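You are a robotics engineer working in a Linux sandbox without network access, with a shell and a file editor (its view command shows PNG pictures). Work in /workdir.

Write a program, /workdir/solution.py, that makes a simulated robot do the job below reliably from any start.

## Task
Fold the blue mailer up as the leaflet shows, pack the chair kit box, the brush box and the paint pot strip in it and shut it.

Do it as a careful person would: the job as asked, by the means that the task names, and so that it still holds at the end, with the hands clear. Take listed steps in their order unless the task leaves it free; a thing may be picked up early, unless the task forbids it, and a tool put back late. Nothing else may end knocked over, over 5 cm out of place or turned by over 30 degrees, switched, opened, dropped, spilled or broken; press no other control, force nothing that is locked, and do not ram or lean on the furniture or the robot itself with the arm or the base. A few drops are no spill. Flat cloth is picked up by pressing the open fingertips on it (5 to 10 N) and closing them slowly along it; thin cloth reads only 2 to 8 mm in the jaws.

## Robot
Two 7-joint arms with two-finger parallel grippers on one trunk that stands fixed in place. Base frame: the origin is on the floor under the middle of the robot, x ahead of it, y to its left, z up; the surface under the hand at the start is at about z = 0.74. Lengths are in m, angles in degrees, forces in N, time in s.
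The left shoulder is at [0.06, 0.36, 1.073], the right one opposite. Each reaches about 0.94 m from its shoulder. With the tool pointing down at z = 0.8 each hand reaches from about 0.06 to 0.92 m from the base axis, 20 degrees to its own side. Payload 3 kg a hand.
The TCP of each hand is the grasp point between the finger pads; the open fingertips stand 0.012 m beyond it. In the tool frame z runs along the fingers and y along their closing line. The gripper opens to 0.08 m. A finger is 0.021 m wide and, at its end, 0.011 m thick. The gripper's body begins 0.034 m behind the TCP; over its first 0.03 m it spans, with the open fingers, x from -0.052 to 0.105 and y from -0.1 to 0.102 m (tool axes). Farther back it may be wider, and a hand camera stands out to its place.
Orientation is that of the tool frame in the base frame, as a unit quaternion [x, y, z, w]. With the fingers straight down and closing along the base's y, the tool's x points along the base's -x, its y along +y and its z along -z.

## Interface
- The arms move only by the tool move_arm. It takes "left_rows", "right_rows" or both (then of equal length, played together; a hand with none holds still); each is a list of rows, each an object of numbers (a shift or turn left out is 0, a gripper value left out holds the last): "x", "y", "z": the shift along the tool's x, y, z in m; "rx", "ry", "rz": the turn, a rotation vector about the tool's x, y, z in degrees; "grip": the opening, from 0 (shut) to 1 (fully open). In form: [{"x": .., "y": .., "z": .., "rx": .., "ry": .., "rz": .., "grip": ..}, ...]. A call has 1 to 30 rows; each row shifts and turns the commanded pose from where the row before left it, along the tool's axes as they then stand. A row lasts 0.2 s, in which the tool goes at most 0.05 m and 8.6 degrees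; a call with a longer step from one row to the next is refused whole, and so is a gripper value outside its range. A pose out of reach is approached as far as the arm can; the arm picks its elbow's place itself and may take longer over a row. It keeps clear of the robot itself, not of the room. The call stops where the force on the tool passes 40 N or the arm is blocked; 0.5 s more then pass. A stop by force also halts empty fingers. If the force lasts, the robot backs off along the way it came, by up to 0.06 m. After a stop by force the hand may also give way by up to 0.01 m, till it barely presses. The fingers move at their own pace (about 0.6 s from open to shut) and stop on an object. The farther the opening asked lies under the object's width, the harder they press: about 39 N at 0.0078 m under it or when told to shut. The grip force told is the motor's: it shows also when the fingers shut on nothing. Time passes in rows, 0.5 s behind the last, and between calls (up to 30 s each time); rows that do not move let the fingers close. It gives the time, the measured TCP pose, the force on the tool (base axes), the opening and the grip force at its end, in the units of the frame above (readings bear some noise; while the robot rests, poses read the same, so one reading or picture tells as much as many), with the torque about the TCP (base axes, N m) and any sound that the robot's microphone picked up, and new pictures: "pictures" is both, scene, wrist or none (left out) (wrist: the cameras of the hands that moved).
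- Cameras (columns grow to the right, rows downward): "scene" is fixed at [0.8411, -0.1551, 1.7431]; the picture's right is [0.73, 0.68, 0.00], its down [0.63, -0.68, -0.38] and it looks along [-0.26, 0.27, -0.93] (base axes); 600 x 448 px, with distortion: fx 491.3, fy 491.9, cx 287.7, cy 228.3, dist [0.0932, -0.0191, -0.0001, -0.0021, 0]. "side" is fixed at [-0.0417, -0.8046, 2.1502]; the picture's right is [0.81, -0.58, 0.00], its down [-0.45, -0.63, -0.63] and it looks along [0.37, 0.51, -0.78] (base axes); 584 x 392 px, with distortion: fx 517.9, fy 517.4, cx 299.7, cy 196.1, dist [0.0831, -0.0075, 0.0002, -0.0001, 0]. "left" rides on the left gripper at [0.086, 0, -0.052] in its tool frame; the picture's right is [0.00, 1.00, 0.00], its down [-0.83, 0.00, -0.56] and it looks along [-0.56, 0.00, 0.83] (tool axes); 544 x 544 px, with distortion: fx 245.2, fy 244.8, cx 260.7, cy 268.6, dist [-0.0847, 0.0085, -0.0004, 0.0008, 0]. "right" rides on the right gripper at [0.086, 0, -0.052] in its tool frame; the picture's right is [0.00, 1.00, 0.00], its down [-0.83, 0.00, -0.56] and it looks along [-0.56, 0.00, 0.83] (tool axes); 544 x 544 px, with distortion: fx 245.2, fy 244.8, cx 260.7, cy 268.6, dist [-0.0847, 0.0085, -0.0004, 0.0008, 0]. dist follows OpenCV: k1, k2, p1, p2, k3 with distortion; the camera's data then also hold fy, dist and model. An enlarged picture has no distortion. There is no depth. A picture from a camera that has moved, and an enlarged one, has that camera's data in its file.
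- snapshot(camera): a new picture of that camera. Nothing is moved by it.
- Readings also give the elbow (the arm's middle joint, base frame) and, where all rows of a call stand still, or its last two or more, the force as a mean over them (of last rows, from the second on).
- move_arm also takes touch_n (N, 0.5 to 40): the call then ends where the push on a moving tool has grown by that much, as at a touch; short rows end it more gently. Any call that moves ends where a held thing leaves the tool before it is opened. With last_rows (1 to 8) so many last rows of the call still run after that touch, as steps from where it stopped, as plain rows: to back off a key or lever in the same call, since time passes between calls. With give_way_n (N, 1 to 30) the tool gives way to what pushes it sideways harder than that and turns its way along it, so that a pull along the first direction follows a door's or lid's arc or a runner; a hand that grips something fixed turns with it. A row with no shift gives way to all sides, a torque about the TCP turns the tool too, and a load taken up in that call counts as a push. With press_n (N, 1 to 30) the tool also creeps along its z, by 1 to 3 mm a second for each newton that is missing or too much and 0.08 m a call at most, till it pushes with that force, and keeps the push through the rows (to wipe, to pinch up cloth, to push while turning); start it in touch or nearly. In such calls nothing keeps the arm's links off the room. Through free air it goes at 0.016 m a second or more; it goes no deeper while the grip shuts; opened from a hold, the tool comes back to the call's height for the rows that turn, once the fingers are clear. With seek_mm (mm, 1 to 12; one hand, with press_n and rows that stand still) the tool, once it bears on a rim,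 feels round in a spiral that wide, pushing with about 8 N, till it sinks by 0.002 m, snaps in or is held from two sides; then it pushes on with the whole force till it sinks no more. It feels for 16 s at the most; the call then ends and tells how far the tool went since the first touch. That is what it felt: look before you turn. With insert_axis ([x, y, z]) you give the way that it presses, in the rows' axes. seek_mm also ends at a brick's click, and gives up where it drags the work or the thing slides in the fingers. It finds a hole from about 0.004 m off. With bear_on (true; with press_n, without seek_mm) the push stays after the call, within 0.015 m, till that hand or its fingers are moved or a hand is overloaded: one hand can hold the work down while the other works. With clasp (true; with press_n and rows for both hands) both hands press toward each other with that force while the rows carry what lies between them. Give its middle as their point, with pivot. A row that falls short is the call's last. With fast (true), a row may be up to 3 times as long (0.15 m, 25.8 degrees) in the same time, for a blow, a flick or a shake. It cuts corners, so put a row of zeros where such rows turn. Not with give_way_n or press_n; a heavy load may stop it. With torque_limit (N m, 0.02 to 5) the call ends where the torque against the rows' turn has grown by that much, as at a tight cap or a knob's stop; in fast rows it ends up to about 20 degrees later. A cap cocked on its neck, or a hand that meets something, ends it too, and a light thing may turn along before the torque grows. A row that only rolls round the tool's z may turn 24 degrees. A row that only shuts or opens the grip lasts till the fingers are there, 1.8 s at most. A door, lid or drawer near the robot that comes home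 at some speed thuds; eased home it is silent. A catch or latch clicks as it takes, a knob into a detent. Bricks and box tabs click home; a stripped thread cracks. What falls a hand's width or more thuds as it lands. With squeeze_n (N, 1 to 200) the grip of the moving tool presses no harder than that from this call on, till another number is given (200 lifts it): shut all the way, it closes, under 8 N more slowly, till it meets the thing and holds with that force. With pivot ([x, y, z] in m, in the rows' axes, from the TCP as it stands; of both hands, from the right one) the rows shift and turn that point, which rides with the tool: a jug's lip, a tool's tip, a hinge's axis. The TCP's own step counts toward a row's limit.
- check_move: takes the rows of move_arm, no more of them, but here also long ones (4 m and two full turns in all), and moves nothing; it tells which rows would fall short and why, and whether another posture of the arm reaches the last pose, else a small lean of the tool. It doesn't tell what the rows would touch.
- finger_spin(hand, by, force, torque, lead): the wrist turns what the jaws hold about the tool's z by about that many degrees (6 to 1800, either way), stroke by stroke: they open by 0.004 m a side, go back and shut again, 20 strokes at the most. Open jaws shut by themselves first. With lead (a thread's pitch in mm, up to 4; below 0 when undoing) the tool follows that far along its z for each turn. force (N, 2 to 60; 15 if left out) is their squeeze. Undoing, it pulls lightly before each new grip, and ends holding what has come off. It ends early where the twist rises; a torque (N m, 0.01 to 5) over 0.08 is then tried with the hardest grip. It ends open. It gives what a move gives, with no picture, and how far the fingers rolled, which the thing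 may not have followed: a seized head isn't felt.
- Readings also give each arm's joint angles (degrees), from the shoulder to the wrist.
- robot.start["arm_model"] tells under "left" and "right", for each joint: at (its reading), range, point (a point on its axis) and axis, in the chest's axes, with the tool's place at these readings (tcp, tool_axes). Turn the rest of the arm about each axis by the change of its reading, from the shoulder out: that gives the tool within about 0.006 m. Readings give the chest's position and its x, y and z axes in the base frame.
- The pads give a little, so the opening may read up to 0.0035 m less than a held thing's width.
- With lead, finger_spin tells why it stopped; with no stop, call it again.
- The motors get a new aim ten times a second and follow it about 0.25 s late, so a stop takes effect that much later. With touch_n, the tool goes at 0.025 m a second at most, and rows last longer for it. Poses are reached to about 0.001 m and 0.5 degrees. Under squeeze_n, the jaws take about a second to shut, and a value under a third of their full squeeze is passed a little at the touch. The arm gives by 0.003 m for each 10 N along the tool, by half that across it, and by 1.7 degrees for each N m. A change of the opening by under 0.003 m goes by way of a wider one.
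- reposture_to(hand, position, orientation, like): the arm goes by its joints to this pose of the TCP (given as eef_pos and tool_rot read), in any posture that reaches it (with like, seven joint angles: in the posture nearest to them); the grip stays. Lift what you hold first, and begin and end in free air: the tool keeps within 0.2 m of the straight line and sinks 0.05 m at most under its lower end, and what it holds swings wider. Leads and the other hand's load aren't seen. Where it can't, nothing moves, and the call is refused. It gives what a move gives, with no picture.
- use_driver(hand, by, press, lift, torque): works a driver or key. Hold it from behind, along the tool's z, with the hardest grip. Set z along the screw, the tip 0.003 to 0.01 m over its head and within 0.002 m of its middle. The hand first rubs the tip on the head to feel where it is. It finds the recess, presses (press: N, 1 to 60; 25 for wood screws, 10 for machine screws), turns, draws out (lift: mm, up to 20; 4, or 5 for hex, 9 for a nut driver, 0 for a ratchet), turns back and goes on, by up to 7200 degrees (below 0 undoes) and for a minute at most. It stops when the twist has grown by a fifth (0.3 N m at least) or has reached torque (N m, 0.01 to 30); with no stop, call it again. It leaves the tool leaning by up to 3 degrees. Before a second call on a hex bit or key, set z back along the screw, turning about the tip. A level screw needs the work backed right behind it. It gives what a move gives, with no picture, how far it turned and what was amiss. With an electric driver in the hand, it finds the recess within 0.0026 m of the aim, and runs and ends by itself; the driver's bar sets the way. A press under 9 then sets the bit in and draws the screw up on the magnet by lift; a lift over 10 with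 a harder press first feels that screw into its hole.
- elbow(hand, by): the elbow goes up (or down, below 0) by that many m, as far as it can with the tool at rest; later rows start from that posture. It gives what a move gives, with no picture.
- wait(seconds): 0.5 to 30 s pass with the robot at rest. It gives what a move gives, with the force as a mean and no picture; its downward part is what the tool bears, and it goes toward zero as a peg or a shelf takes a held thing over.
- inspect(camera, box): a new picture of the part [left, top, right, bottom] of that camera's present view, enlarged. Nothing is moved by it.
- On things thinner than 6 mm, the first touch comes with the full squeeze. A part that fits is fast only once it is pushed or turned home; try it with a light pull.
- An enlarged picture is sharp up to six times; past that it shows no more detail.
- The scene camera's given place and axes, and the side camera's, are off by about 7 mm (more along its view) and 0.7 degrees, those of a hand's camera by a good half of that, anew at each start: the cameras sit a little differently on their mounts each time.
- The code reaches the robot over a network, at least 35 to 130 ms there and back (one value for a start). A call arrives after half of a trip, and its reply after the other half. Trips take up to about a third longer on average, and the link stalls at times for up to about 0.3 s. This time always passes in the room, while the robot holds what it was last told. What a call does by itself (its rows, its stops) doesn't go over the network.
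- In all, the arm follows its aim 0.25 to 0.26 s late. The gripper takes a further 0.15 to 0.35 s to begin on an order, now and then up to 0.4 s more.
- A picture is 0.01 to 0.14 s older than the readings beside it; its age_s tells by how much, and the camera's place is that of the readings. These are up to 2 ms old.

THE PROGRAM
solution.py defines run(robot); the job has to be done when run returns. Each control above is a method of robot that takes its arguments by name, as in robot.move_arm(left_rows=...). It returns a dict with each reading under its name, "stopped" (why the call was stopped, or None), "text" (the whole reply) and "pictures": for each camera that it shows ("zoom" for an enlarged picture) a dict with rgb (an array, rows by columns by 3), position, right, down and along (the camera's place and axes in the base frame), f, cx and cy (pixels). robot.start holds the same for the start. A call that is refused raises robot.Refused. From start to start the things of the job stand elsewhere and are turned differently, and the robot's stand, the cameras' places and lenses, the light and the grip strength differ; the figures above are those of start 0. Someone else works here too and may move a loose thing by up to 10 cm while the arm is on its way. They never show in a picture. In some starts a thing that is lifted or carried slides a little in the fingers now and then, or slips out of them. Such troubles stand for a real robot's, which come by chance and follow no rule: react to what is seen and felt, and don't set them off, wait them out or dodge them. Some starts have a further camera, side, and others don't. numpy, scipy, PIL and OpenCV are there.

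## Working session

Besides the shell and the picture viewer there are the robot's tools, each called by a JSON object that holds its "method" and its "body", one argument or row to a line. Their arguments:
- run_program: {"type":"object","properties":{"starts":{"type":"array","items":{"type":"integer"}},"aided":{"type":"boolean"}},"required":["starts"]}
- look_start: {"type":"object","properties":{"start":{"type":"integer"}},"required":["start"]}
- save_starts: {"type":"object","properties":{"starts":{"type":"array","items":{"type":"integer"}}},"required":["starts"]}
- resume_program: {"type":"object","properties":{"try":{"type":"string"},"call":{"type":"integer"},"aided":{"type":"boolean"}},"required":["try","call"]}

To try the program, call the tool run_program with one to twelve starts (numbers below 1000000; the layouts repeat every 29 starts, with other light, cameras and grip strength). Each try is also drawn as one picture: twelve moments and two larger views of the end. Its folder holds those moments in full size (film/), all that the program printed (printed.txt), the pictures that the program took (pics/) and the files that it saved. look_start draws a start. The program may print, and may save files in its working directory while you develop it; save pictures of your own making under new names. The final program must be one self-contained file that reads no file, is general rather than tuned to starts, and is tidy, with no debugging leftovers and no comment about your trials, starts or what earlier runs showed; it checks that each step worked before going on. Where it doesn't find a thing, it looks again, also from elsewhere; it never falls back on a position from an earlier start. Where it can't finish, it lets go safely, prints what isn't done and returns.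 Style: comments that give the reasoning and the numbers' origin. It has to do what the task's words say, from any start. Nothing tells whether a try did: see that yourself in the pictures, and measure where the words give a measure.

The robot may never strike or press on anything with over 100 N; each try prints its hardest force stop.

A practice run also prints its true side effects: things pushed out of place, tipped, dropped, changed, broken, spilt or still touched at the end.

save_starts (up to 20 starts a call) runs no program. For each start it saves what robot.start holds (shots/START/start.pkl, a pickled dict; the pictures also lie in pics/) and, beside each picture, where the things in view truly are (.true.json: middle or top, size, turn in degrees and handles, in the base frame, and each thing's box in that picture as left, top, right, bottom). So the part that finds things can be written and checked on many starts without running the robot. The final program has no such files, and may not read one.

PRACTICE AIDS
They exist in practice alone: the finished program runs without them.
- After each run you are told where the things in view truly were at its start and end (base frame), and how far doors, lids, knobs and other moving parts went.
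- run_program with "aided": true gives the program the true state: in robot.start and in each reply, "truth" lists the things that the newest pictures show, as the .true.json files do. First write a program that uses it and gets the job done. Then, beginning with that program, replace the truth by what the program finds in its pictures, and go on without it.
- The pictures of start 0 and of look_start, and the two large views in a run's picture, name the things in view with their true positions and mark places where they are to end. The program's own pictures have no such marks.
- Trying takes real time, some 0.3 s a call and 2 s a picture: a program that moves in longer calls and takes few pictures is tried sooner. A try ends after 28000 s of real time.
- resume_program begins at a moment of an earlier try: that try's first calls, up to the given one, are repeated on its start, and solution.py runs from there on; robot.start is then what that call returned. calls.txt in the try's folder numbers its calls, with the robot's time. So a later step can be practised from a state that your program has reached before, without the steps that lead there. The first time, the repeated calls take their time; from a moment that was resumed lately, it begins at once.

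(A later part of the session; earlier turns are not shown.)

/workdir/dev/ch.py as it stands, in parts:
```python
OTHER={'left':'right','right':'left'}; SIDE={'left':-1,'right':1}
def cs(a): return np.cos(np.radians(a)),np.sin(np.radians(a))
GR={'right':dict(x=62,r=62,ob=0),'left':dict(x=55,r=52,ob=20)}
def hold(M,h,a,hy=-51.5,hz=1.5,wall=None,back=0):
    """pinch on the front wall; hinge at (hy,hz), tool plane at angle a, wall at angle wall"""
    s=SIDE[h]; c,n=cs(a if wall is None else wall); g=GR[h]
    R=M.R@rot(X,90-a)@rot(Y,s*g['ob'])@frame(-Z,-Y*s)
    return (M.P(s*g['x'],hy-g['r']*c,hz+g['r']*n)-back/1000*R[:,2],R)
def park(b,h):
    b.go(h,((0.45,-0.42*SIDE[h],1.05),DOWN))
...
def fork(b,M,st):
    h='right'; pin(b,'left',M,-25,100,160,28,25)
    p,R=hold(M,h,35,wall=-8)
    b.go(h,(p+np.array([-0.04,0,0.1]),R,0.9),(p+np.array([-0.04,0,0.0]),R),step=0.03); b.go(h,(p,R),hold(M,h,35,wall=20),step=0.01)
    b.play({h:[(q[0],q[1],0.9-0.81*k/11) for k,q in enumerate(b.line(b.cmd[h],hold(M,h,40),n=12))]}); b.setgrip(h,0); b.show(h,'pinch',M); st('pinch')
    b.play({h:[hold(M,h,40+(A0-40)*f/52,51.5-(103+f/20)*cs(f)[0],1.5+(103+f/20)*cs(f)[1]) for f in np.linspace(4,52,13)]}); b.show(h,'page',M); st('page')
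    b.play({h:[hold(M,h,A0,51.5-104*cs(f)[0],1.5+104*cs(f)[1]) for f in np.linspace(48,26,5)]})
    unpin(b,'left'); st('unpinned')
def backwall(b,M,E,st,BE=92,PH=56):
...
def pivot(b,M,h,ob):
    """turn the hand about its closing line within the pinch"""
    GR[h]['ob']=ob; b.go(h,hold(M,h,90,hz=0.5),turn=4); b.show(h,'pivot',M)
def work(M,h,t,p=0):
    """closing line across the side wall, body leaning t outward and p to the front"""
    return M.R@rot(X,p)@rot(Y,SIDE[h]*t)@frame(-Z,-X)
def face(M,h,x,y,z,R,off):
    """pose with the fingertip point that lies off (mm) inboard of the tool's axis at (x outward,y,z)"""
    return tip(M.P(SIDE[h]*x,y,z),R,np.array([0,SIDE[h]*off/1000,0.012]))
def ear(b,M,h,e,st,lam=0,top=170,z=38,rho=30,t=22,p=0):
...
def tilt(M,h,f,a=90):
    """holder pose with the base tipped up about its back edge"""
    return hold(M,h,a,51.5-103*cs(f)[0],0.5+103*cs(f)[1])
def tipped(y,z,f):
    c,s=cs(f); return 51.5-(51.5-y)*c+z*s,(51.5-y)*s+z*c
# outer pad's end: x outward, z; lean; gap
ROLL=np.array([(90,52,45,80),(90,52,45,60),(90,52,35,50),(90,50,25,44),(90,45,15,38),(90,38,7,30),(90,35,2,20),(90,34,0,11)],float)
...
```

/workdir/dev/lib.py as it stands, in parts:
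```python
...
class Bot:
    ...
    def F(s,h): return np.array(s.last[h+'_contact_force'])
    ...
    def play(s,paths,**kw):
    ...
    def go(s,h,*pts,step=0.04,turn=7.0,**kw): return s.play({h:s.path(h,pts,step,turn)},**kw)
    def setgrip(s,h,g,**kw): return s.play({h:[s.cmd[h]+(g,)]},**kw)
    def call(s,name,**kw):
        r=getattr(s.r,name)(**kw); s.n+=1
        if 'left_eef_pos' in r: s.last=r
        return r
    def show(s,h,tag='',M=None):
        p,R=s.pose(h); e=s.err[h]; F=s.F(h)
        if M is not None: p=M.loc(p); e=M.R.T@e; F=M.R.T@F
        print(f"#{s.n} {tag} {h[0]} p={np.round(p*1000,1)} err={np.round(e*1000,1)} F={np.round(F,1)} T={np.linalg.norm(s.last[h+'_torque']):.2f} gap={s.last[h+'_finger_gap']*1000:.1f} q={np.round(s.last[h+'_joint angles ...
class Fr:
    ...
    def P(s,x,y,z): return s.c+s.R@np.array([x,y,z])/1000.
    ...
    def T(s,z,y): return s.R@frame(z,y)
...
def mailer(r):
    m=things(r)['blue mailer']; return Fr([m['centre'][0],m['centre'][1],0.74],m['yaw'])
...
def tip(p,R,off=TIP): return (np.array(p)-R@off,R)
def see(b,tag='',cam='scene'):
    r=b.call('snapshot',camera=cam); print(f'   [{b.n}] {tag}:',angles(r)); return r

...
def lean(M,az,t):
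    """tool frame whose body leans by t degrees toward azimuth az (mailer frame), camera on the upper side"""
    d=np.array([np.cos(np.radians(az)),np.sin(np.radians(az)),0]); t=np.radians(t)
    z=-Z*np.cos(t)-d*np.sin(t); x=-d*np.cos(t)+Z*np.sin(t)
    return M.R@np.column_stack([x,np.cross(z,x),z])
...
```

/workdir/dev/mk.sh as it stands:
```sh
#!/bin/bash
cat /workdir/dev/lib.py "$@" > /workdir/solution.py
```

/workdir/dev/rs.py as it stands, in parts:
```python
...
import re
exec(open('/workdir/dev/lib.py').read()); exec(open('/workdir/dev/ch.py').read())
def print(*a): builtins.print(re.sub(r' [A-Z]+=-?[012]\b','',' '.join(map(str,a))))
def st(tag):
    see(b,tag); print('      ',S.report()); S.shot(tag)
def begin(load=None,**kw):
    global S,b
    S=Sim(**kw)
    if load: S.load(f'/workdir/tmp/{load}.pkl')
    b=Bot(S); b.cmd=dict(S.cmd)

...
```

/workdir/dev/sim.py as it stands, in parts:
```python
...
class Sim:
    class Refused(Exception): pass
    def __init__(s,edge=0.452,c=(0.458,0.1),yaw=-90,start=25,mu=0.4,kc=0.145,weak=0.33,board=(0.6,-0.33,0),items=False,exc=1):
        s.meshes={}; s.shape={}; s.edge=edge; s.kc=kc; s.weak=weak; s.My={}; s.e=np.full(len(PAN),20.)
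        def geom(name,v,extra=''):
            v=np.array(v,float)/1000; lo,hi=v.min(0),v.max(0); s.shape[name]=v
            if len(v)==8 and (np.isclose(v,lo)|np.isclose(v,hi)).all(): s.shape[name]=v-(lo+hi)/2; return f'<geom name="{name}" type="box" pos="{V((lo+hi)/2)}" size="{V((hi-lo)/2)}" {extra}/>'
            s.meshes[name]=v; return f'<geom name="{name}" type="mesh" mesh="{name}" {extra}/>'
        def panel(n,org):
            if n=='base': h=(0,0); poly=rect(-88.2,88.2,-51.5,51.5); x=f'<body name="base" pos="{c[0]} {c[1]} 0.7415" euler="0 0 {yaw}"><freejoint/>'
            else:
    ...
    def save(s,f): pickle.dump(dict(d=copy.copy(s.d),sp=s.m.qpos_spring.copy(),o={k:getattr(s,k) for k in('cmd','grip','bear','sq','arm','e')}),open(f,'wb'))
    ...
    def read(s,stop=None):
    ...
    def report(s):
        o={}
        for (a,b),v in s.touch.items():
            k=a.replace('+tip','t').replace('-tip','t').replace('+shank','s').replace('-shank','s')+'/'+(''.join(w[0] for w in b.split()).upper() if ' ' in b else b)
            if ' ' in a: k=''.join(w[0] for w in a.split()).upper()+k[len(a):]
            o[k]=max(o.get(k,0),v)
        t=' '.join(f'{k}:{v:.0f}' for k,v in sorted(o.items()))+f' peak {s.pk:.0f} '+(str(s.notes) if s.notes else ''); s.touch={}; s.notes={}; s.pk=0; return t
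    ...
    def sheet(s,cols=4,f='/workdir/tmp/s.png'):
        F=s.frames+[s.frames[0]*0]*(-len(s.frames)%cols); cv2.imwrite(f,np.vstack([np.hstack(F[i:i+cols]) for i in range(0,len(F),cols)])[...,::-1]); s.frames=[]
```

View /workdir/tmp/s.png

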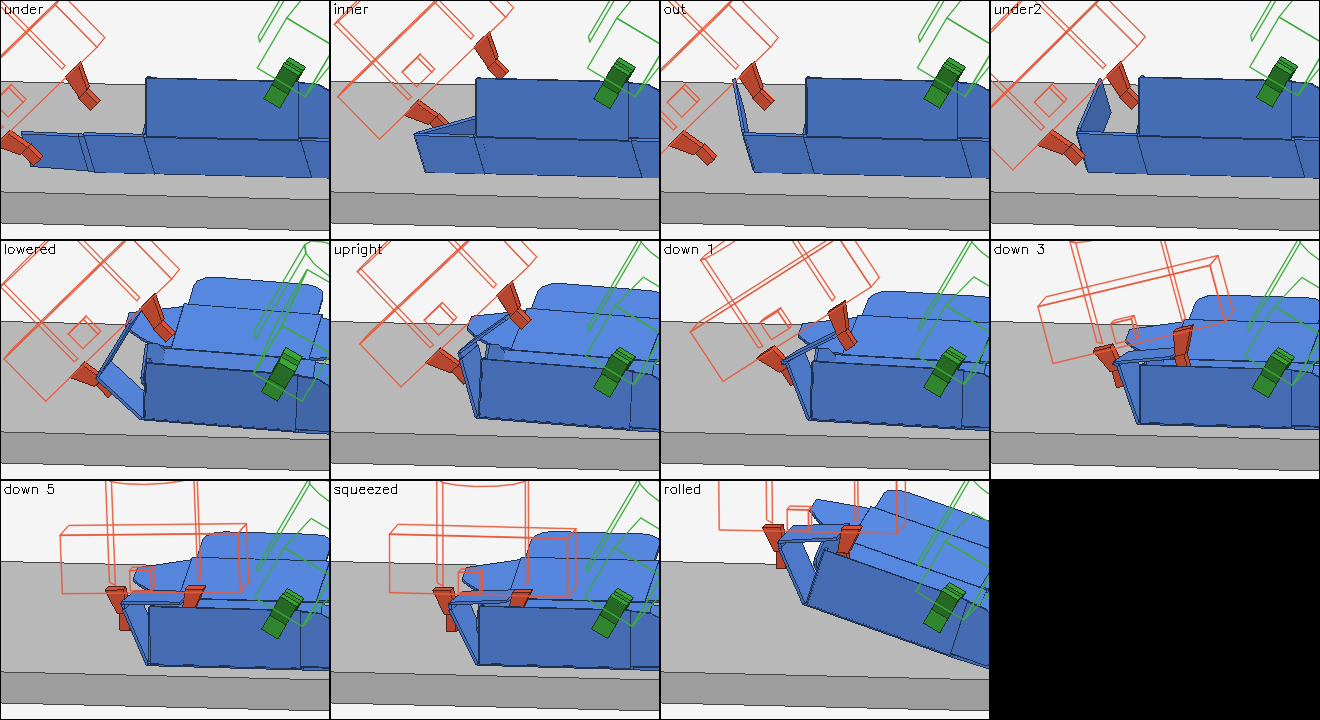

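```bash
cd /workdir; python3 - <<'E'
s=open('dev/ch.py').read()
i=s.index('# outer pad')
s=s[:i]+'''def raise_side(b,M,h,st,dx=0,dz=0,F=32,t=48):
    o=OTHER[h]; R=lean(M,90-90*SIDE[h],t)
    def on(x,z,f=F,y=-32): return tip(M.P(SIDE[h]*(x+dx),*np.add(tipped(y,z,f),(0,dz))),R,np.array([0.0105,0,0.012]))
    p=on(250,-16); b.go(h,(p[0]+0.12*Z,p[1],0),p)
    b.play({o:[tilt(M,o,f) for f in np.linspace(3,F,8)]}); b.go(h,on(205,-16),step=0.012); st('under')
    b.play({h:[on(158+42*cs(a)[0],6+42*cs(a)[1]) for a in np.arange(-10,131,10)]}); st('inner')
    b.go(h,on(165,50),on(195,25),on(190,-16),step=0.02); st('out'); b.go(h,on(141,-16),step=0.01); st('under2')
    def lift(a,f):
        c,s=cs(a); y=-32+max(0,a-20)*12/70
        return on(88+69*c-15,1.5+69*s-14,f,y) if a<45 else on(88.5+50*c+1.5*s,1.5+50*s-1.5*c,f,y)
    b.play({h:[lift(a,f) for a,f in zip(np.linspace(8,50,10),np.linspace(F*.9,0,10))],o:[tilt(M,o,f,90-(F-f)/4) for f in np.linspace(F*.9,0,10)]}); st('lowered')
    b.play({h:[lift(a,0) for a in np.linspace(57,92,6)]}); b.play({o:[hold(M,o,a,hz=0.5) for a in np.linspace(85,91,3)]}); st('upright')
    b.play({h:[lift(a,0) for a in np.linspace(85,45,6)]}); b.go(h,on(185,50,0,-20),on(200,140,0,-20),step=0.02); st('raised')
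# outer pad's end: x outward, z; lean; gap
ROLL=np.array([(200,85,40,56),(165,55,42,56),(135,32,45,56),(113,44,45,54),(100,50,45,54),(90,52,45,54),(90,52,35,50),(90,50,25,44),(90,45,15,38),(90,38,7,30),(90,35,2,20),(90,34,0,11)],float)
def roll(b,M,h,st,dx=0,dz=0):
    def at(x,z,t,g): return face(M,h,x+dx,-3,z+dz,work(M,h,t),-g/2)+(g/80,)
    b.go(h,at(200,140,40,56),at(*ROLL[0]))
    for k in range(len(ROLL)-1):
        b.play({h:[at(*(ROLL[k]+(ROLL[k+1]-ROLL[k])*u)) for u in np.linspace(0.25,1,4)]})
        if k in(1,4,6,8): st(f'down {k}')
    b.setgrip(h,0); b.show(h,'squeezed',M); st('squeezed')
    b.setgrip(h,0.35); b.go(h,at(99,110,0,28)); st('rolled')
'''
open('dev/ch.py','w').write(s)
E
python3 dev/rs.py <<E
begin('s2'); GR['right'].update(r=56,ob=30); M=Fr([0.537,0.07,0.74],-90)
S.views=((-172,10),); S.size=(330,240); S.at=M.P(-70,0,70); raise_side(b,M,'left',st); roll(b,M,'left',st); S.save('/workdir/tmp/s3.pkl'); S.sheet(5)
E
```

```text
   [4] under: BW=54 FW=61 LBE=72 LFE=88 LOW=3 LWT=3 L=-34 | [0.5443, 0.0656, 0.771] yaw -88.8 tilt 29
       Ls/LIW:12 Rt/FW:27 peak 13 {'low right': 37, 'low left': 36}
   [6] inner: BW=53 FW=62 LBE=72 LFE=88 LIW=17 LOW=4 LWT=109 L=-33 | [0.5471, 0.0658, 0.7706] yaw -90.3 tilt 28
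       Ls/LIW:10 Lt/LIW:1 Rt/FW:27 peak 12 
   [8] out: BW=54 FW=61 LBE=72 LFE=88 LWT=53 L=-34 | [0.5466, 0.0668, 0.77] yaw -90.2 tilt 29
       Lt/LIW:1 Rt/FW:26 peak 1 {'low left': 36}
   [10] under2: BW=54 FW=60 LBE=72 LFE=88 LIW=8 LWT=78 L=-34 | [0.5463, 0.0673, 0.7704] yaw -90.3 tilt 30
       Lbody/LIW:0 Lcyl/LIW:1 Rt/FW:26 peak 0 {'low left': 36}
   [12] lowered: BW=54 FW=80 LBE=72 LFE=88 LOW=47 LWT=54 L=-34 | [0.5373, 0.0692, 0.7429] yaw -90.6 tilt 2
       Lt/LOW:3 Rt/FW:27 peak 3 {'low right': 38}
   [15] upright: BW=54 FW=89 LBE=92 LFE=90 LOW=90 LWT=52 L=-34 | [0.5377, 0.069, 0.7429] yaw -90.5 tilt 2
       LBE/LOW:1 LBE/LWT:1 LFE/LOW:1 Lt/LOW:4 Rt/FW:27 peak 4 {'low right': 38}
   [18] raised: BW=54 FW=90 LBE=73 LFE=89 LOW=44 LWT=53 L=-35 | [0.5374, 0.0706, 0.7424] yaw -90.2 tilt 1
       LBE/LOW:1 Lt/LOW:2 Rt/FW:26 peak 3 {'low right': 38}
   [22] down 1: BW=53 FW=90 LBE=75 LFE=88 LIW=12 LOW=48 LWT=95 L=-35 | [0.5373, 0.0706, 0.7418] yaw -90.1 tilt 0
       LBE/LIW:6 Lt/LIW:6 Rt/FW:26 peak 4 {'low right': 38, 'low left': 15}
   [26] down 4: BW=52 FW=91 LBE=92 LFE=90 LIW=4 LOW=89 LWT=60 L=-35 | [0.5372, 0.0702, 0.7421] yaw -90.0 tilt 0
       LBE/LIW:4 LBE/LOW:0 LBE/LWT:1 Lt/LIW:4 Lt/LOW:3 Rt/FW:26 peak 5 {'low left': 18, 'low right': 38}
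   [29] down 6: BW=52 FW=91 LBE=95 LFE=90 LIW=26 LOW=89 LWT=71 L=-35 | [0.5374, 0.0697, 0.7415] yaw -90.1 tilt 0
       LBE/LIW:2 LBE/LWT:4 Lt/LIW:1 Lt/LOW:3 Rt/FW:26 peak 3 {'low left': 38, 'low right': 38, 'armgap': 65}
   [32] down 8: BW=53 FW=91 LBE=89 LFE=90 LIW=89 LOW=88 LWT=57 L=-35 | [0.5373, 0.0694, 0.7415] yaw -90.1 tilt 0
       LBE/LIW:11 LBE/LWT:13 Lt/LIW:2 Lt/LOW:6 Rt/FW:26 peak 5 {'armgap': 33, 'low right': 38}
#35 squeezed l p=[-83.5  -3.   47.5] err=[ 1.  -0.   1.5] F=[ 3.8 -0.7  6.5].28 gap=14.1 q=[27, 26, -3, 133, 3, 21, 21]
   [36] squeezed: BW=53 FW=91 LBE=90 LFE=90 LIW=119 LOW=89 LWT=52 L=-35 | [0.5373, 0.0705, 0.7415] yaw -90.0 tilt 0
       LBE/LIW:257 LBE/LOW:1 LBE/LWT:406 LFE/LIW:18 LFE/LOW:1 Lt/LIW:28 Lt/LOW:24 Rt/FW:26 peak 11 {'armgap': 31, 'low right': 38}
   [39] rolled: BW=53 FW=91 LBE=70 LFE=89 LIW=57 LOW=42 LWT=52 L=-35 | [0.5371, 0.07, 0.7415] yaw -89.9 tilt 0
       LBE/LIW:123 LBE/LOW:6 LBE/LWT:318 LFE/LIW:16 LFE/LOW:1 Lt/LIW:16 Lt/LOW:4 Rt/FW:27 peak 15 {'armgap': 32, 'low right': 38}
```

View /workdir/tmp/s.png

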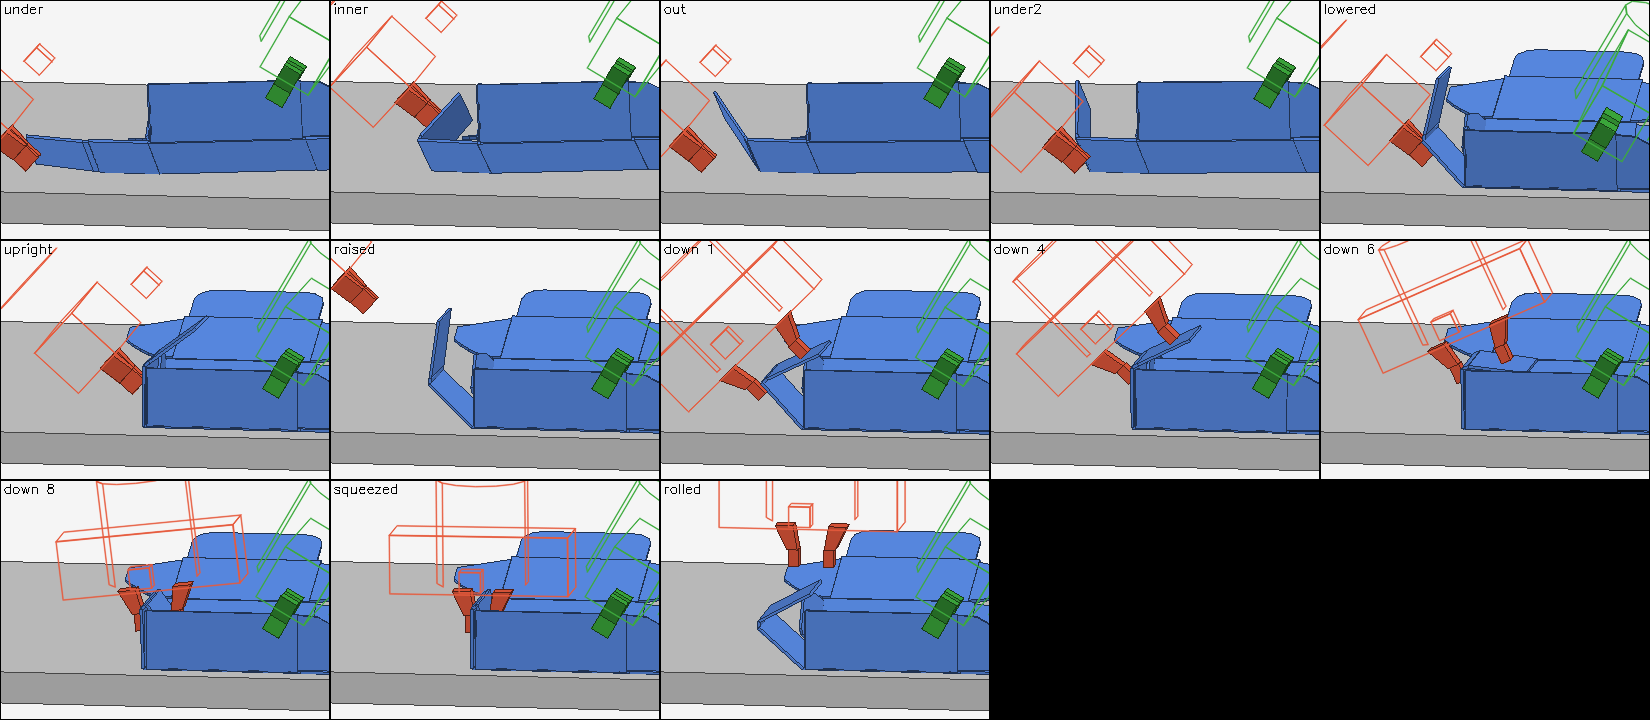

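```bash
cd /workdir; python3 - <<'E'
s=open('dev/ch.py').read()
s=s.replace("b.go(h,on(205,-16),step=0.012); st('under')\n    b.play({h:[on(158+42*cs(a)[0],6+42*cs(a)[1]) for a in np.arange(-10,131,10)]})","b.go(h,on(212,-16),step=0.012); st('under')\n    b.play({h:[on(158+r*cs(a)[0],6+r*cs(a)[1]) for a in np.arange(-10,141,10) for r in [np.interp(a,(0,40),(52,42))]]})")
s=s.replace("b.go(h,on(165,50),on(195,25),on(190,-16)","b.go(h,on(165,50),on(200,25),on(190,-16)")
open('dev/ch.py','w').write(s)
E
cat > dev/e15.py <<'E'
def run(robot):
    b=Bot(robot); E=0.452
    def st(tag): see(b,tag,'side')
    GR['right'].update(r=59.8,ob=30); M=Fr([0.538,0.070,0.74],-90)
    raise_side(b,M,'left',st); roll(b,M,'left',st)
    see(b,'end','left')
E
dev/mk.sh dev/ch.py dev/e15.py; head -3 runs/032*/calls.txt; sed -n 72,76p runs/032*/calls.txt | cut -c1-100
```

```text
1 2.4 s move_arm
2 2.5 s snapshot
3 5.7 s move_arm
72 117.2 s move_arm
73 118.4 s move_arm
74 118.5 s snapshot
75 120.5 s move_arm
76 122.7 s move_arm
```

{"method": "resume_program", "body": {
  "try": "032_start25",
  "call": 74,
  "aided": true
}}

```text
start 25: the program crashed; ended at 155 s after 25 calls; force stops 1, the hardest at 40 N; side effects: mailer front is still touched; mailer left inner is still touched; picture: runs/033_start25/film.png
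truly, at the start (base frame, m): blue mailer middle [0.596, 0.073, 0.741], turned -99.0 degrees; chair kit box middle [0.525, -0.408, 0.76], turned -6.0 degrees; blue mailer inside top [0.6, 0.073, 0.743], turned -99.0 degrees; brush box middle [0.534, -0.324, 0.76], turned -6.0 degrees; paint pot strip middle [0.542, -0.249, 0.76], turned -6.0 degrees; blue mailer left back ear middle [0.694, 0.167, 0.741], turned to 0.0 degrees (shut 90.0, open 0.0); blue mailer left outer wall middle [0.614, 0.194, 0.741], turned to -0.0 degrees (shut 90.0, open 0.0); blue mailer back wall middle [0.68, 0.061, 0.741], turned to -0.0 degrees (shut 90.0, open 0.0); blue mailer left wall top middle [0.619, 0.231, 0.741], turned to -0.0 degrees (shut 90.0, open 0.0); blue mailer left front ear middle [0.529, 0.192, 0.741], turned to -0.0 degrees (shut 90.0, open 0.0); blue mailer left inner wall middle [0.625, 0.266, 0.741], turned to -0.0 degrees (shut 90.0, open 0.0); blue mailer left lid wing middle [0.777, 0.149, 0.741], turned to 0.0 degrees (shut 90.0, open 0.0); blue mailer front wall middle [0.512, 0.086, 0.741], turned to 0.0 degrees (shut 90.0, open 0.0); blue mailer lid middle [0.762, 0.048, 0.741], turned to -0.0 degrees (shut 90.0, open 0.0); blue mailer right back ear middle [0.662, -0.045, 0.741], turned to 0.0 degrees (shut 90.0, open 0.0); blue mailer right outer wall middle [0.578, -0.047, 0.741], turned to -0.0 degrees (shut 90.0, open 0.0)
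truly, at the end (base frame, m): blue mailer middle [0.541, 0.055, 0.742], turned -91.0 degrees; chair kit box middle [0.525, -0.408, 0.76], turned -6.0 degrees; blue mailer inside top [0.545, 0.055, 0.743], turned -91.0 degrees; brush box middle [0.534, -0.324, 0.76], turned -6.0 degrees; paint pot strip middle [0.542, -0.249, 0.76], turned -6.0 degrees; blue mailer left inner wall middle [0.543, 0.165, 0.82], turned to -9.5 degrees (shut 90.0, open 0.0); blue mailer left wall top middle [0.543, 0.187, 0.792], turned to 92.1 degrees (shut 90.0, open 0.0); blue mailer front wall middle [0.49, 0.056, 0.775], turned to 90.6 degrees (shut 90.0, open 0.0); blue mailer right front ear middle [0.489, -0.052, 0.774], turned to 0.8 degrees (shut 90.0, open 0.0); blue mailer left outer wall middle [0.543, 0.167, 0.766], turned to 45.8 degrees (shut 90.0, open 0.0); blue mailer left front ear middle [0.514, 0.141, 0.773], turned to 86.4 degrees (shut 90.0, open 0.0); blue mailer left back ear middle [0.591, 0.144, 0.78], turned to 77.7 degrees (shut 90.0, open 0.0); blue mailer right outer wall middle [0.539, -0.067, 0.742], turned to 0.0 degrees (shut 90.0, open 0.0); blue mailer right wall top middle [0.539, -0.104, 0.743], turned to 0.9 degrees (shut 90.0, open 0.0); blue mailer right back ear middle [0.607, -0.054, 0.77], turned to 0.4 degrees (shut 90.0, open 0.0); blue mailer back wall middle [0.61, 0.054, 0.771], turned to 59.2 degrees (shut 90.0, open 0.0)
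truly, parts that move: blue mailer left back ear turns from 90 (shut) to 0 (open) degrees: 0 at the start, -0.9 to 152.9 on the way, 77.7 at the end; blue mailer left outer wall turns from 90 (shut) to 0 (open) degrees: -0 at the start, -1.8 to 82.3 on the way, 45.8 at the end; blue mailer back wall turns from 90 (shut) to 0 (open) degrees: -0 at the start, -0 to 63.7 on the way, 59.2 at the end; blue mailer left wall top turns from 90 (shut) to 0 (open) degrees: -0 at the start, -0 to 106.5 on the way, 92.1 at the end; blue mailer left front ear turns from 90 (shut) to 0 (open) degrees: -0 at the start, -0 to 167.6 on the way, 86.4 at the end; blue mailer left inner wall turns from 90 (shut) to 0 (open) degrees: -0 at the start, -37.2 to 27.5 on the way, -9.5 at the end; blue mailer left lid wing turns from 90 (shut) to 0 (open) degrees: 0 at the start, -3.4 to 0.2 on the way, 0.2 at the end; blue mailer front wall turns from 90 (shut) to 0 (open) degrees: 0 at the start, 0 to 91 on the way, 90.6 at the end
Traceback (most recent call last):
  File "solution.py", line 233, in run
    raise_side(b,M,'left',st); roll(b,M,'left',st)
                               ~~~~^^^^^^^^^^^^^^^
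  File "solution.py", line 225, in roll
    b.play({h:[at(*(ROLL[k]+(ROLL[k+1]-ROLL[k])*u)) for u in np.linspace(0.25,1,4)]})
    ~~~~~~^^^^^^^^^^^^^^^^^^^^^^^^^^^^^^^^^^^^^^^^^^^^^^^^^^^^^^^^^^^^^^^^^^^^^^^^^^^
  File "solution.py", line 49, in play
    if 'passed its limit' in s.last['stopped'] or 'left the tool' in s.last['stopped']: raise RuntimeError('force stop')
                                                                                        ^^^^^^^^^^^^^^^^^^^^^^^^^^^^^^^^
RuntimeError: force stop
```

```bash
cd /workdir; dev/lg
```

```text
/workdir/runs/033_start25
   [4] under: BW=61 FW=56 LFE=86 RBE=0 ROW=2 | [0.544, 0.071, 0.773] yaw -90.0 tilt 34
   [6] inner: BW=60 FW=75 LBE=78 LFE=86 LIW=11 LOW=47 LWT=15 RWT=1 | [0.553, 0.046, 0.774] yaw -91.0 tilt 19
   [8] out: BW=59 FW=73 LFE=86 LIW=2 LOW=15 LWT=3 ROW=1 | [0.549, 0.051, 0.773] yaw -89.0 tilt 20
   [10] under2: BW=59 FW=82 LBE=78 LFE=86 LIW=28 LOW=17 LWT=18 RFE=2 | [0.554, 0.04, 0.774] yaw -90.0 tilt 19
   [12] lowered: BW=58 FW=81 LBE=78 LFE=86 LIW=18 LOW=45 LWT=15 RWT=1 | [0.539, 0.061, 0.742] yaw -90.0 tilt 0
   [15] upright: BW=58 FW=90 LBE=85 LFE=89 LIW=11 LOW=82 LWT=8 RWT=1 | [0.539, 0.062, 0.742] yaw -90.0 tilt 0
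   [18] raised: BW=59 FW=90 LFE=86 LIW=11 LOW=39 LWT=8 ROW=0 | [0.539, 0.062, 0.742] yaw -90.0 tilt 0
   [22] down 1: BW=59 FW=91 LBE=78 LFE=86 LIW=18 LOW=20 LWT=57 RWT=1 | [0.539, 0.059, 0.741] yaw -90.0 tilt 0
   stopped in row 4 (left hand): the force on the tool passed its limit at 40 N (the readings are from after the stop); the commanded pose is now the mea
```

```bash
cd /workdir; ls runs/033*/pics runs/033*/film; python3 - <<'E'
import cv2,glob,numpy as np
fs=sorted(glob.glob('runs/033_start25/pics/*side.png'))
ims=[cv2.resize(cv2.imread(f)[110:270,150:370],None,fx=2,fy=2,interpolation=cv2.INTER_CUBIC) for f in fs[-8:]]
while len(ims)%4: ims.append(ims[0]*0)
cv2.imwrite('tmp/a.png',np.vstack([np.hstack(ims[i:i+4]) for i in range(0,len(ims),4)]))
E
```

```text
runs/033_start25/film:
00_94s.png
01_103s.png
02_103s.png
03_109s.png
04_117s.png
05_125s.png
06_125s.png
07_132s.png
08_140s.png
09_148s.png
10_148s.png
11_155s.png

runs/033_start25/pics:
095_side.json
095_side.png
100_side.json
100_side.png
102_side.json
102_side.png
105_side.json
105_side.png
107_side.json
107_side.png
109_side.json
109_side.png
113_side.json
113_side.png
116_side.json
116_side.png
121_side.json
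121_side.png
```

View /workdir/tmp/a.png

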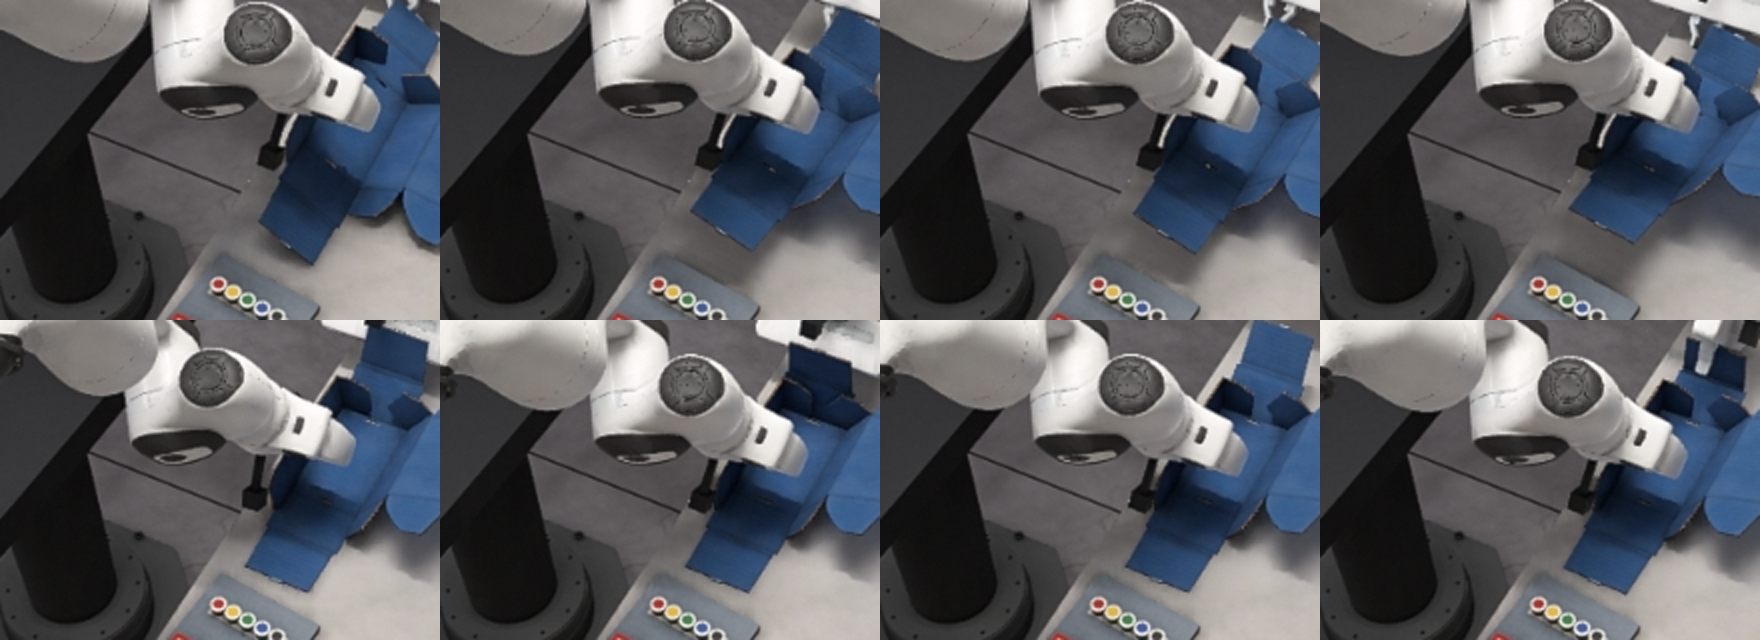

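```bash
cd /workdir; sed -i 's/weak=0.33/weak=0.5/' dev/sim.py; python3 - <<'E'
s=open('dev/ch.py').read()
i=s.index("    b.play({o:[tilt(M,o,f) for f in np.linspace(3,F,8)]}); b.go(h,on(212"); j=s.index('# outer pad')
s=s[:i]+'''    b.play({o:[tilt(M,o,f) for f in np.linspace(3,F,8)]}); b.go(h,on(214,-16),step=0.012); st('under')
    def lift(a,f,r=104): return on(88+r*cs(a)[0],1.5+r*cs(a)[1],f,-32+a*0.2)
    b.go(h,on(205,5),lift(19,F),step=0.008); st('ramp')
    b.play({h:[lift(a,f) for a,f in zip(np.linspace(22,50,10),np.linspace(F*.9,0,10))],o:[tilt(M,o,f,90-(F-f)/4) for f in np.linspace(F*.9,0,10)]}); st('lowered')
    b.play({h:[lift(a,0) for a in np.linspace(57,97,7)]}); b.play({o:[hold(M,o,a,hz=0.5) for a in np.linspace(85,91,3)]}); st('upright')
    b.go(h,on(60,94,0,-12),on(50,80,0,-12),step=0.008); st('over')
    b.go(h,on(70,105,0,-12),on(130,112,0,-12),on(190,110,0,-12),on(210,150,0,-12),step=0.02); st('raised')
'''+s[j:]
open('dev/ch.py','w').write(s)
E
python3 dev/rs.py <<E | tail -n 3
begin(c=(0.452+0.0615,0.07))
park(b,'left'); M=mailer(S.read())
fork(b,M,lambda t:0); M=backwall(b,M,0.452,lambda t:see(b,t)); S.report(); pivot(b,M,'right',30); st('pivot'); print(GR); S.save('/workdir/tmp/s1.pkl')
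ear(b,M,'left',1,st,lam=25); ear(b,M,'left',-1,st); S.save('/workdir/tmp/s2.pkl')
E
for w in 0.42 0.6; do python3 dev/rs.py <<E
begin('s2',weak=$w); GR['right'].update(r=56,ob=30); M=Fr([0.537,0.07,0.74],-90)
S.views=((-172,10),); S.size=(330,240); S.at=M.P(-70,0,70); raise_side(b,M,'left',st); roll(b,M,'left',st); S.save('/workdir/tmp/s3.pkl'); S.sheet(4)
E
done
```

```text
       Lt/LFE:3 Rt/FW:27 peak 4 {'low right': 38, 'low left': 38, 'armgap': 49}
   [57] ear: BW=46 FW=89 LBE=74 LFE=89 L=-38 | [0.5369, 0.0713, 0.7421] yaw -89.9 tilt 1
       Lt/LFE:2 Rt/FW:27 peak 2 {'armgap': 52, 'low left': 38, 'low right': 38}
   [4] under: BW=57 FW=57 LBE=73 LFE=89 L=-34 | [0.5447, 0.0712, 0.7697] yaw -90.0 tilt 33
       Rt/FW:26 peak 2 {'low right': 38, 'low left': 36}
   [6] ramp: BW=56 FW=58 LBE=73 LFE=88 LIW=15 LOW=12 LWT=17 L=-34 | [0.5453, 0.07, 0.7698] yaw -90.3 tilt 32
       Ls/LIW:8 Lt/LIW:2 Rt/FW:27 peak 8 
   [8] lowered: BW=55 FW=81 LBE=73 LFE=88 LIW=17 LOW=12 LWT=64 L=-34 | [0.537, 0.0707, 0.7421] yaw -90.2 tilt 1
       Lt/LIW:2 Rt/FW:26 peak 2 {'low right': 38}
   [11] upright: BW=55 FW=90 LBE=73 LFE=88 LWT=29 L=-34 | [0.5372, 0.0713, 0.7421] yaw -90.0 tilt 1
       Lt/LIW:1 Rt/FW:27 peak 2 {'low right': 38}
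   [13] over: BW=55 FW=90 LBE=73 LFE=88 LWT=29 L=-34 | [0.5373, 0.0713, 0.7421] yaw -90.0 tilt 1
       Rt/FW:26 peak 0 {'low right': 38}
   [15] raised: BW=55 FW=90 LBE=73 LFE=88 LWT=29 L=-34 | [0.5372, 0.0713, 0.742] yaw -90.0 tilt 1
       Rt/FW:26 peak 1 {'low right': 38}
   [19] down 1: BW=55 FW=91 LBE=73 LFE=88 LIW=-7 LWT=16 L=-35 | [0.5375, 0.0707, 0.7419] yaw -90.1 tilt 0
       Lbody/LIW:19 Rt/FW:26 peak 17 {'low right': 38, 'low left': 15}
   [23] down 4: BW=55 FW=91 LBE=73 LFE=88 LIW=-3 LWT=28 L=-35 | [0.5373, 0.0711, 0.7415] yaw -90.0 tilt 0
       Lbody/LIW:0 Rt/FW:26 peak 0 {'low left': 18, 'low right': 38}
   [26] down 6: BW=55 FW=91 LBE=73 LFE=88 LWT=28 L=-35 | [0.5373, 0.0711, 0.7415] yaw -90.0 tilt 0
       Rt/FW:26 peak 0 {'low left': 38, 'low right': 38, 'armgap': 65}
   [29] down 8: BW=54 FW=91 LBE=73 LFE=89 LWT=29 L=-35 | [0.5371, 0.0715, 0.7415] yaw -90.0 tilt 0
       Rt/FW:26 peak 0 {'armgap': 33, 'low right': 38}
#32 squeezed l p=[-85.2  -3.   46. ] err=[-0.7 -0.   0. ] F=[-5.  -0.1  0.1].23 gap=2.6 q=[27, 26, -3, 133, 3, 21, 21]
   [33] squeezed: BW=55 FW=91 LBE=73 LFE=91 LWT=29 L=-35 | [0.5371, 0.0708, 0.7415] yaw -89.8 tilt 0
       Lt/LFE:33 Rt/FW:32 peak 5 {'armgap': 30, 'low right': 38}
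   [36] rolled: BW=55 FW=91 LBE=73 LFE=89 LWT=29 L=-35 | [0.5372, 0.0714, 0.7415] yaw -90.0 tilt 0
       Rt/FW:26 peak 5 {'armgap': 32, 'low right': 38}
   [4] under: BW=57 FW=57 LBE=73 LFE=89 L=-34 | [0.5446, 0.0718, 0.7699] yaw -90.0 tilt 33
       Ls/LIW:1 Rt/FW:26 peak 2 {'low right': 38, 'low left': 36}
   [6] ramp: BW=55 FW=59 LBE=73 LFE=88 LIW=13 LOW=14 LWT=16 L=-34 | [0.5456, 0.0699, 0.7702] yaw -90.3 tilt 31
       Ls/LIW:9 Rt/FW:27 peak 9 
   [8] lowered: BW=55 FW=80 LBE=73 LFE=88 LIW=13 LOW=42 LWT=16 L=-34 | [0.5371, 0.0709, 0.7427] yaw -90.4 tilt 1
       Ls/LIW:1 Lt/LIW:1 Rt/FW:26 peak 2 {'low right': 38}
   [11] upright: BW=55 FW=90 LBE=89 LFE=90 LIW=12 LOW=89 LWT=16 L=-34 | [0.5375, 0.0715, 0.7424] yaw -90.2 tilt 1
       LBE/LOW:1 Lt/LIW:1 Rt/FW:26 peak 2 {'low right': 38}
   [13] over: BW=56 FW=90 LBE=86 LFE=89 LIW=40 LOW=84 LWT=73 L=-34 | [0.5374, 0.0718, 0.7422] yaw -90.1 tilt 1
       LBE/LIW:6 LBE/LOW:2 LBE/LWT:9 LFE/LOW:2 Lt/LIW:4 Rt/FW:26 peak 5 {'low right': 38}
   [15] raised: BW=56 FW=90 LBE=74 LFE=89 LIW=19 LOW=44 LWT=37 L=-34 | [0.5372, 0.072, 0.7424] yaw -89.9 tilt 1
       LBE/LIW:4 LBE/LOW:3 Lt/LIW:2 Rt/FW:26 peak 2 {'low right': 38}
   [19] down 1: BW=55 FW=90 LBE=75 LFE=88 LIW=36 LOW=52 LWT=74 L=-34 | [0.5372, 0.0725, 0.7418] yaw -89.9 tilt 0
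       LBE/LIW:4 Lt/LIW:5 Rt/FW:26 peak 4 {'low right': 38, 'low left': 15}
   [23] down 4: BW=55 FW=90 LBE=91 LFE=90 LIW=22 LOW=90 LWT=44 L=-35 | [0.537, 0.0717, 0.7424] yaw -89.9 tilt 1
       LBE/LIW:3 LBE/LOW:1 LBE/LWT:1 LFE/LOW:2 Lt/LIW:3 Lt/LOW:5 Rt/FW:26 peak 5 {'low left': 18, 'low right': 38}
   [26] down 6: BW=55 FW=90 LBE=93 LFE=90 LIW=35 LOW=90 LWT=62 L=-35 | [0.5371, 0.0714, 0.742] yaw -90.1 tilt 1
       LBE/LWT:4 LFE/LOW:3 Lt/LIW:2 Lt/LOW:6 Rt/FW:27 peak 7 {'low left': 38, 'low right': 38, 'armgap': 64}
   [29] down 8: BW=55 FW=91 LBE=93 LFE=90 LIW=82 LOW=90 LWT=62 L=-35 | [0.5374, 0.071, 0.7421] yaw -90.2 tilt 0
       LBE/LIW:8 LBE/LWT:9 LFE/LOW:3 Lt/LIW:2 Lt/LOW:7 Rt/FW:27 peak 9 {'armgap': 33, 'low right': 38}
#32 squeezed l p=[-85.3  -3.   47.6] err=[-0.8 -0.   1.6] F=[-7.5 -0.1  5.5].21 gap=11.3 q=[27, 26, -3, 133, 4, 21, 21]
   [33] squeezed: BW=55 FW=91 LBE=90 LFE=90 LIW=118 LOW=90 LWT=58 L=-35 | [0.5375, 0.071, 0.7418] yaw -90.2 tilt 0
       LBE/LIW:220 LBE/LWT:357 LFE/LIW:7 LFE/LOW:2 Lt/LIW:22 Lt/LOW:30 Rt/FW:26 peak 10 {'armgap': 30, 'low right': 38}
   [36] rolled: BW=55 FW=90 LBE=74 LFE=89 LIW=62 LOW=42 LWT=36 L=-34 | [0.537, 0.0723, 0.7421] yaw -89.8 tilt 1
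       LBE/LIW:85 LBE/LOW:3 LBE/LWT:235 LFE/LIW:7 LFE/LOW:0 Lt/LIW:11 Lt/LOW:10 Rt/FW:26 peak 9 {'armgap': 32, 'low right': 38}
```

```bash
cd /workdir; cat > dev/e15.py <<'E'
def run(robot):
    b=Bot(robot); E=0.452
    def st(tag):
        see(b,tag,'side')
        if tag in('under','ramp','lowered','over','raised'): b.call('wait',seconds=8); print('    F',np.round(M.R.T@b.F('left'),2))
    GR['right'].update(r=59.8,ob=30); M=Fr([0.538,0.070,0.74],-90)
    raise_side(b,M,'left',st); roll(b,M,'left',st)
    see(b,'end','left')
E
dev/mk.sh dev/ch.py dev/e15.py
```

```text
(no output)
```

{"method": "resume_program", "body": {
  "try": "032_start25",
  "call": 74,
  "aided": true
}}

```text
start 25: the program ran to its end; ended at 207 s after 42 calls; force stops 0; side effects: mailer front is still touched; picture: runs/034_start25/film.png
truly, at the start (base frame, m): blue mailer middle [0.596, 0.073, 0.741], turned -99.0 degrees; chair kit box middle [0.525, -0.408, 0.76], turned -6.0 degrees; blue mailer inside top [0.6, 0.073, 0.743], turned -99.0 degrees; brush box middle [0.534, -0.324, 0.76], turned -6.0 degrees; paint pot strip middle [0.542, -0.249, 0.76], turned -6.0 degrees; blue mailer left back ear middle [0.694, 0.167, 0.741], turned to 0.0 degrees (shut 90.0, open 0.0); blue mailer left outer wall middle [0.614, 0.194, 0.741], turned to -0.0 degrees (shut 90.0, open 0.0); blue mailer back wall middle [0.68, 0.061, 0.741], turned to -0.0 degrees (shut 90.0, open 0.0); blue mailer left wall top middle [0.619, 0.231, 0.741], turned to -0.0 degrees (shut 90.0, open 0.0); blue mailer left front ear middle [0.529, 0.192, 0.741], turned to -0.0 degrees (shut 90.0, open 0.0); blue mailer left inner wall middle [0.625, 0.266, 0.741], turned to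 -0.0 degrees (shut 90.0, open 0.0); blue mailer left lid wing middle [0.777, 0.149, 0.741], turned to 0.0 degrees (shut 90.0, open 0.0); blue mailer front wall middle [0.512, 0.086, 0.741], turned to 0.0 degrees (shut 90.0, open 0.0); blue mailer lid middle [0.762, 0.048, 0.741], turned to -0.0 degrees (shut 90.0, open 0.0); blue mailer right back ear middle [0.662, -0.045, 0.741], turned to 0.0 degrees (shut 90.0, open 0.0); blue mailer right outer wall middle [0.578, -0.047, 0.741], turned to -0.0 degrees (shut 90.0, open 0.0)
truly, at the end (base frame, m): blue mailer middle [0.539, 0.069, 0.744], turned -90.0 degrees; chair kit box middle [0.525, -0.408, 0.76], turned -6.0 degrees; blue mailer inside top [0.543, 0.069, 0.746], turned -90.0 degrees; brush box middle [0.534, -0.324, 0.76], turned -6.0 degrees; paint pot strip middle [0.542, -0.249, 0.76], turned -6.0 degrees; blue mailer left inner wall middle [0.54, 0.169, 0.818], turned to 59.1 degrees (shut 90.0, open 0.0); blue mailer right front ear middle [0.487, -0.039, 0.776], turned to 0.1 degrees (shut 90.0, open 0.0); blue mailer front wall middle [0.487, 0.069, 0.779], turned to 88.9 degrees (shut 90.0, open 0.0); blue mailer left wall top middle [0.54, 0.199, 0.801], turned to 46.3 degrees (shut 90.0, open 0.0); blue mailer left front ear middle [0.51, 0.155, 0.779], turned to 86.2 degrees (shut 90.0, open 0.0); blue mailer left outer wall middle [0.539, 0.179, 0.772], turned to 50.1 degrees (shut 90.0, open 0.0); blue mailer left back ear middle [0.588, 0.158, 0.783], turned to 77.8 degrees (shut 90.0, open 0.0); blue mailer right outer wall middle [0.539, -0.053, 0.743], turned to 1.0 degrees (shut 90.0, open 0.0); blue mailer right wall top middle [0.539, -0.09, 0.743], turned to 0.9 degrees (shut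 90.0, open 0.0); blue mailer right back ear middle [0.607, -0.039, 0.769], turned to 0.4 degrees (shut 90.0, open 0.0); blue mailer back wall middle [0.608, 0.069, 0.772], turned to 60.0 degrees (shut 90.0, open 0.0)
truly, parts that move: blue mailer left back ear turns from 90 (shut) to 0 (open) degrees: 0 at the start, 0 to 94.3 on the way, 77.8 at the end; blue mailer left outer wall turns from 90 (shut) to 0 (open) degrees: -0 at the start, -1.7 to 92.5 on the way, 50.1 at the end; blue mailer back wall turns from 90 (shut) to 0 (open) degrees: -0 at the start, -0 to 60.4 on the way, 60 at the end; blue mailer left wall top turns from 90 (shut) to 0 (open) degrees: -0 at the start, -0 to 81.8 on the way, 46.3 at the end; blue mailer left front ear turns from 90 (shut) to 0 (open) degrees: -0 at the start, -0 to 102.5 on the way, 86.2 at the end; blue mailer left inner wall turns from 90 (shut) to 0 (open) degrees: -0 at the start, -0 to 111.3 on the way, 59.1 at the end; blue mailer left lid wing turns from 90 (shut) to 0 (open) degrees: 0 at the start, 0 to 0 on the way, 0 at the end; blue mailer front wall turns from 90 (shut) to 0 (open) degrees: 0 at the start, 0 to 89.7 on the way, 88.9 at the end
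```

```bash
cd /workdir; dev/lg
```

```text
/workdir/runs/034_start25
   [4] under: BW=60 FW=56 LFE=86 RBE=0 ROW=2 | [0.545, 0.071, 0.773] yaw -90.0 tilt 34
    F [0.8 0.5 0.4]
   [7] ramp: BW=60 FW=56 LBE=78 LFE=86 LIW=8 LOW=17 LWT=9 ROW=2 | [0.545, 0.071, 0.773] yaw -90.0 tilt 34
    F [-0.  -0.3 -0.8]
   [10] lowered: BW=60 FW=79 LBE=78 LFE=86 LIW=6 LOW=43 LWT=7 ROW=2 | [0.539, 0.07, 0.746] yaw -90.0 tilt 3
    F [-1.   0.  -1.2]
   [14] upright: BW=60 FW=88 LBE=90 LFE=94 LIW=9 LOW=90 LWT=12 ROW=2 | [0.539, 0.07, 0.745] yaw -90.0 tilt 2
   [16] over: BW=60 FW=90 LBE=89 LFE=90 LIW=38 LOW=90 LWT=72 RWT=1 | [0.539, 0.068, 0.743] yaw -90.0 tilt 1
    F [1.6 0.2 3. ]
   [19] raised: BW=60 FW=89 LFE=86 LIW=20 LOW=49 LWT=43 ROW=0 | [0.538, 0.068, 0.743] yaw -90.0 tilt 1
    F [-0.3  1.1 -0.7]
   [24] down 1: BW=60 FW=90 LBE=78 LFE=86 LIW=30 LOW=54 LWT=75 RWT=1 | [0.538, 0.067, 0.743] yaw -90.0 tilt 1
   [28] down 4: BW=60 FW=89 LBE=87 LFE=89 LIW=22 LOW=86 LWT=49 RWT=1 | [0.538, 0.068, 0.743] yaw -90.0 tilt 1
   [31] down 6: BW=60 FW=89 LBE=88 LFE=89 LIW=30 LOW=87 LWT=72 RWT=1 | [0.539, 0.068, 0.743] yaw -90.0 tilt 1
   [34] down 8: BW=60 FW=89 LBE=88 LFE=89 LIW=64 LOW=88 LWT=81 RWT=1 | [0.538, 0.068, 0.743] yaw -90.0 tilt 2
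#37 squeezed l p=[-84.1  -2.6  46.7] err=[0.4 0.4 0.7] F=[ 1.8 -0.5  3.5] T=0.18 gap=8.9 q=[46, 28, -20, 132, 23, 24, 7]
   [38] squeezed: BW=60 FW=89 LBE=90 LFE=90 LIW=111 LOW=90 LWT=69 RWT=1 | [0.538, 0.069, 0.743] yaw -90.0 tilt 1
   [41] rolled: BW=60 FW=89 LBE=78 LFE=86 LIW=59 LOW=50 LWT=46 RWT=1 | [0.539, 0.069, 0.744] yaw -90.0 tilt 2
   [42] end: BW=60 FW=89 LBE=78 LFE=86 LIW=59 LOW=50 LWT=46 RWT=1 | [0.539, 0.069, 0.744] yaw -90.0 tilt 2
```

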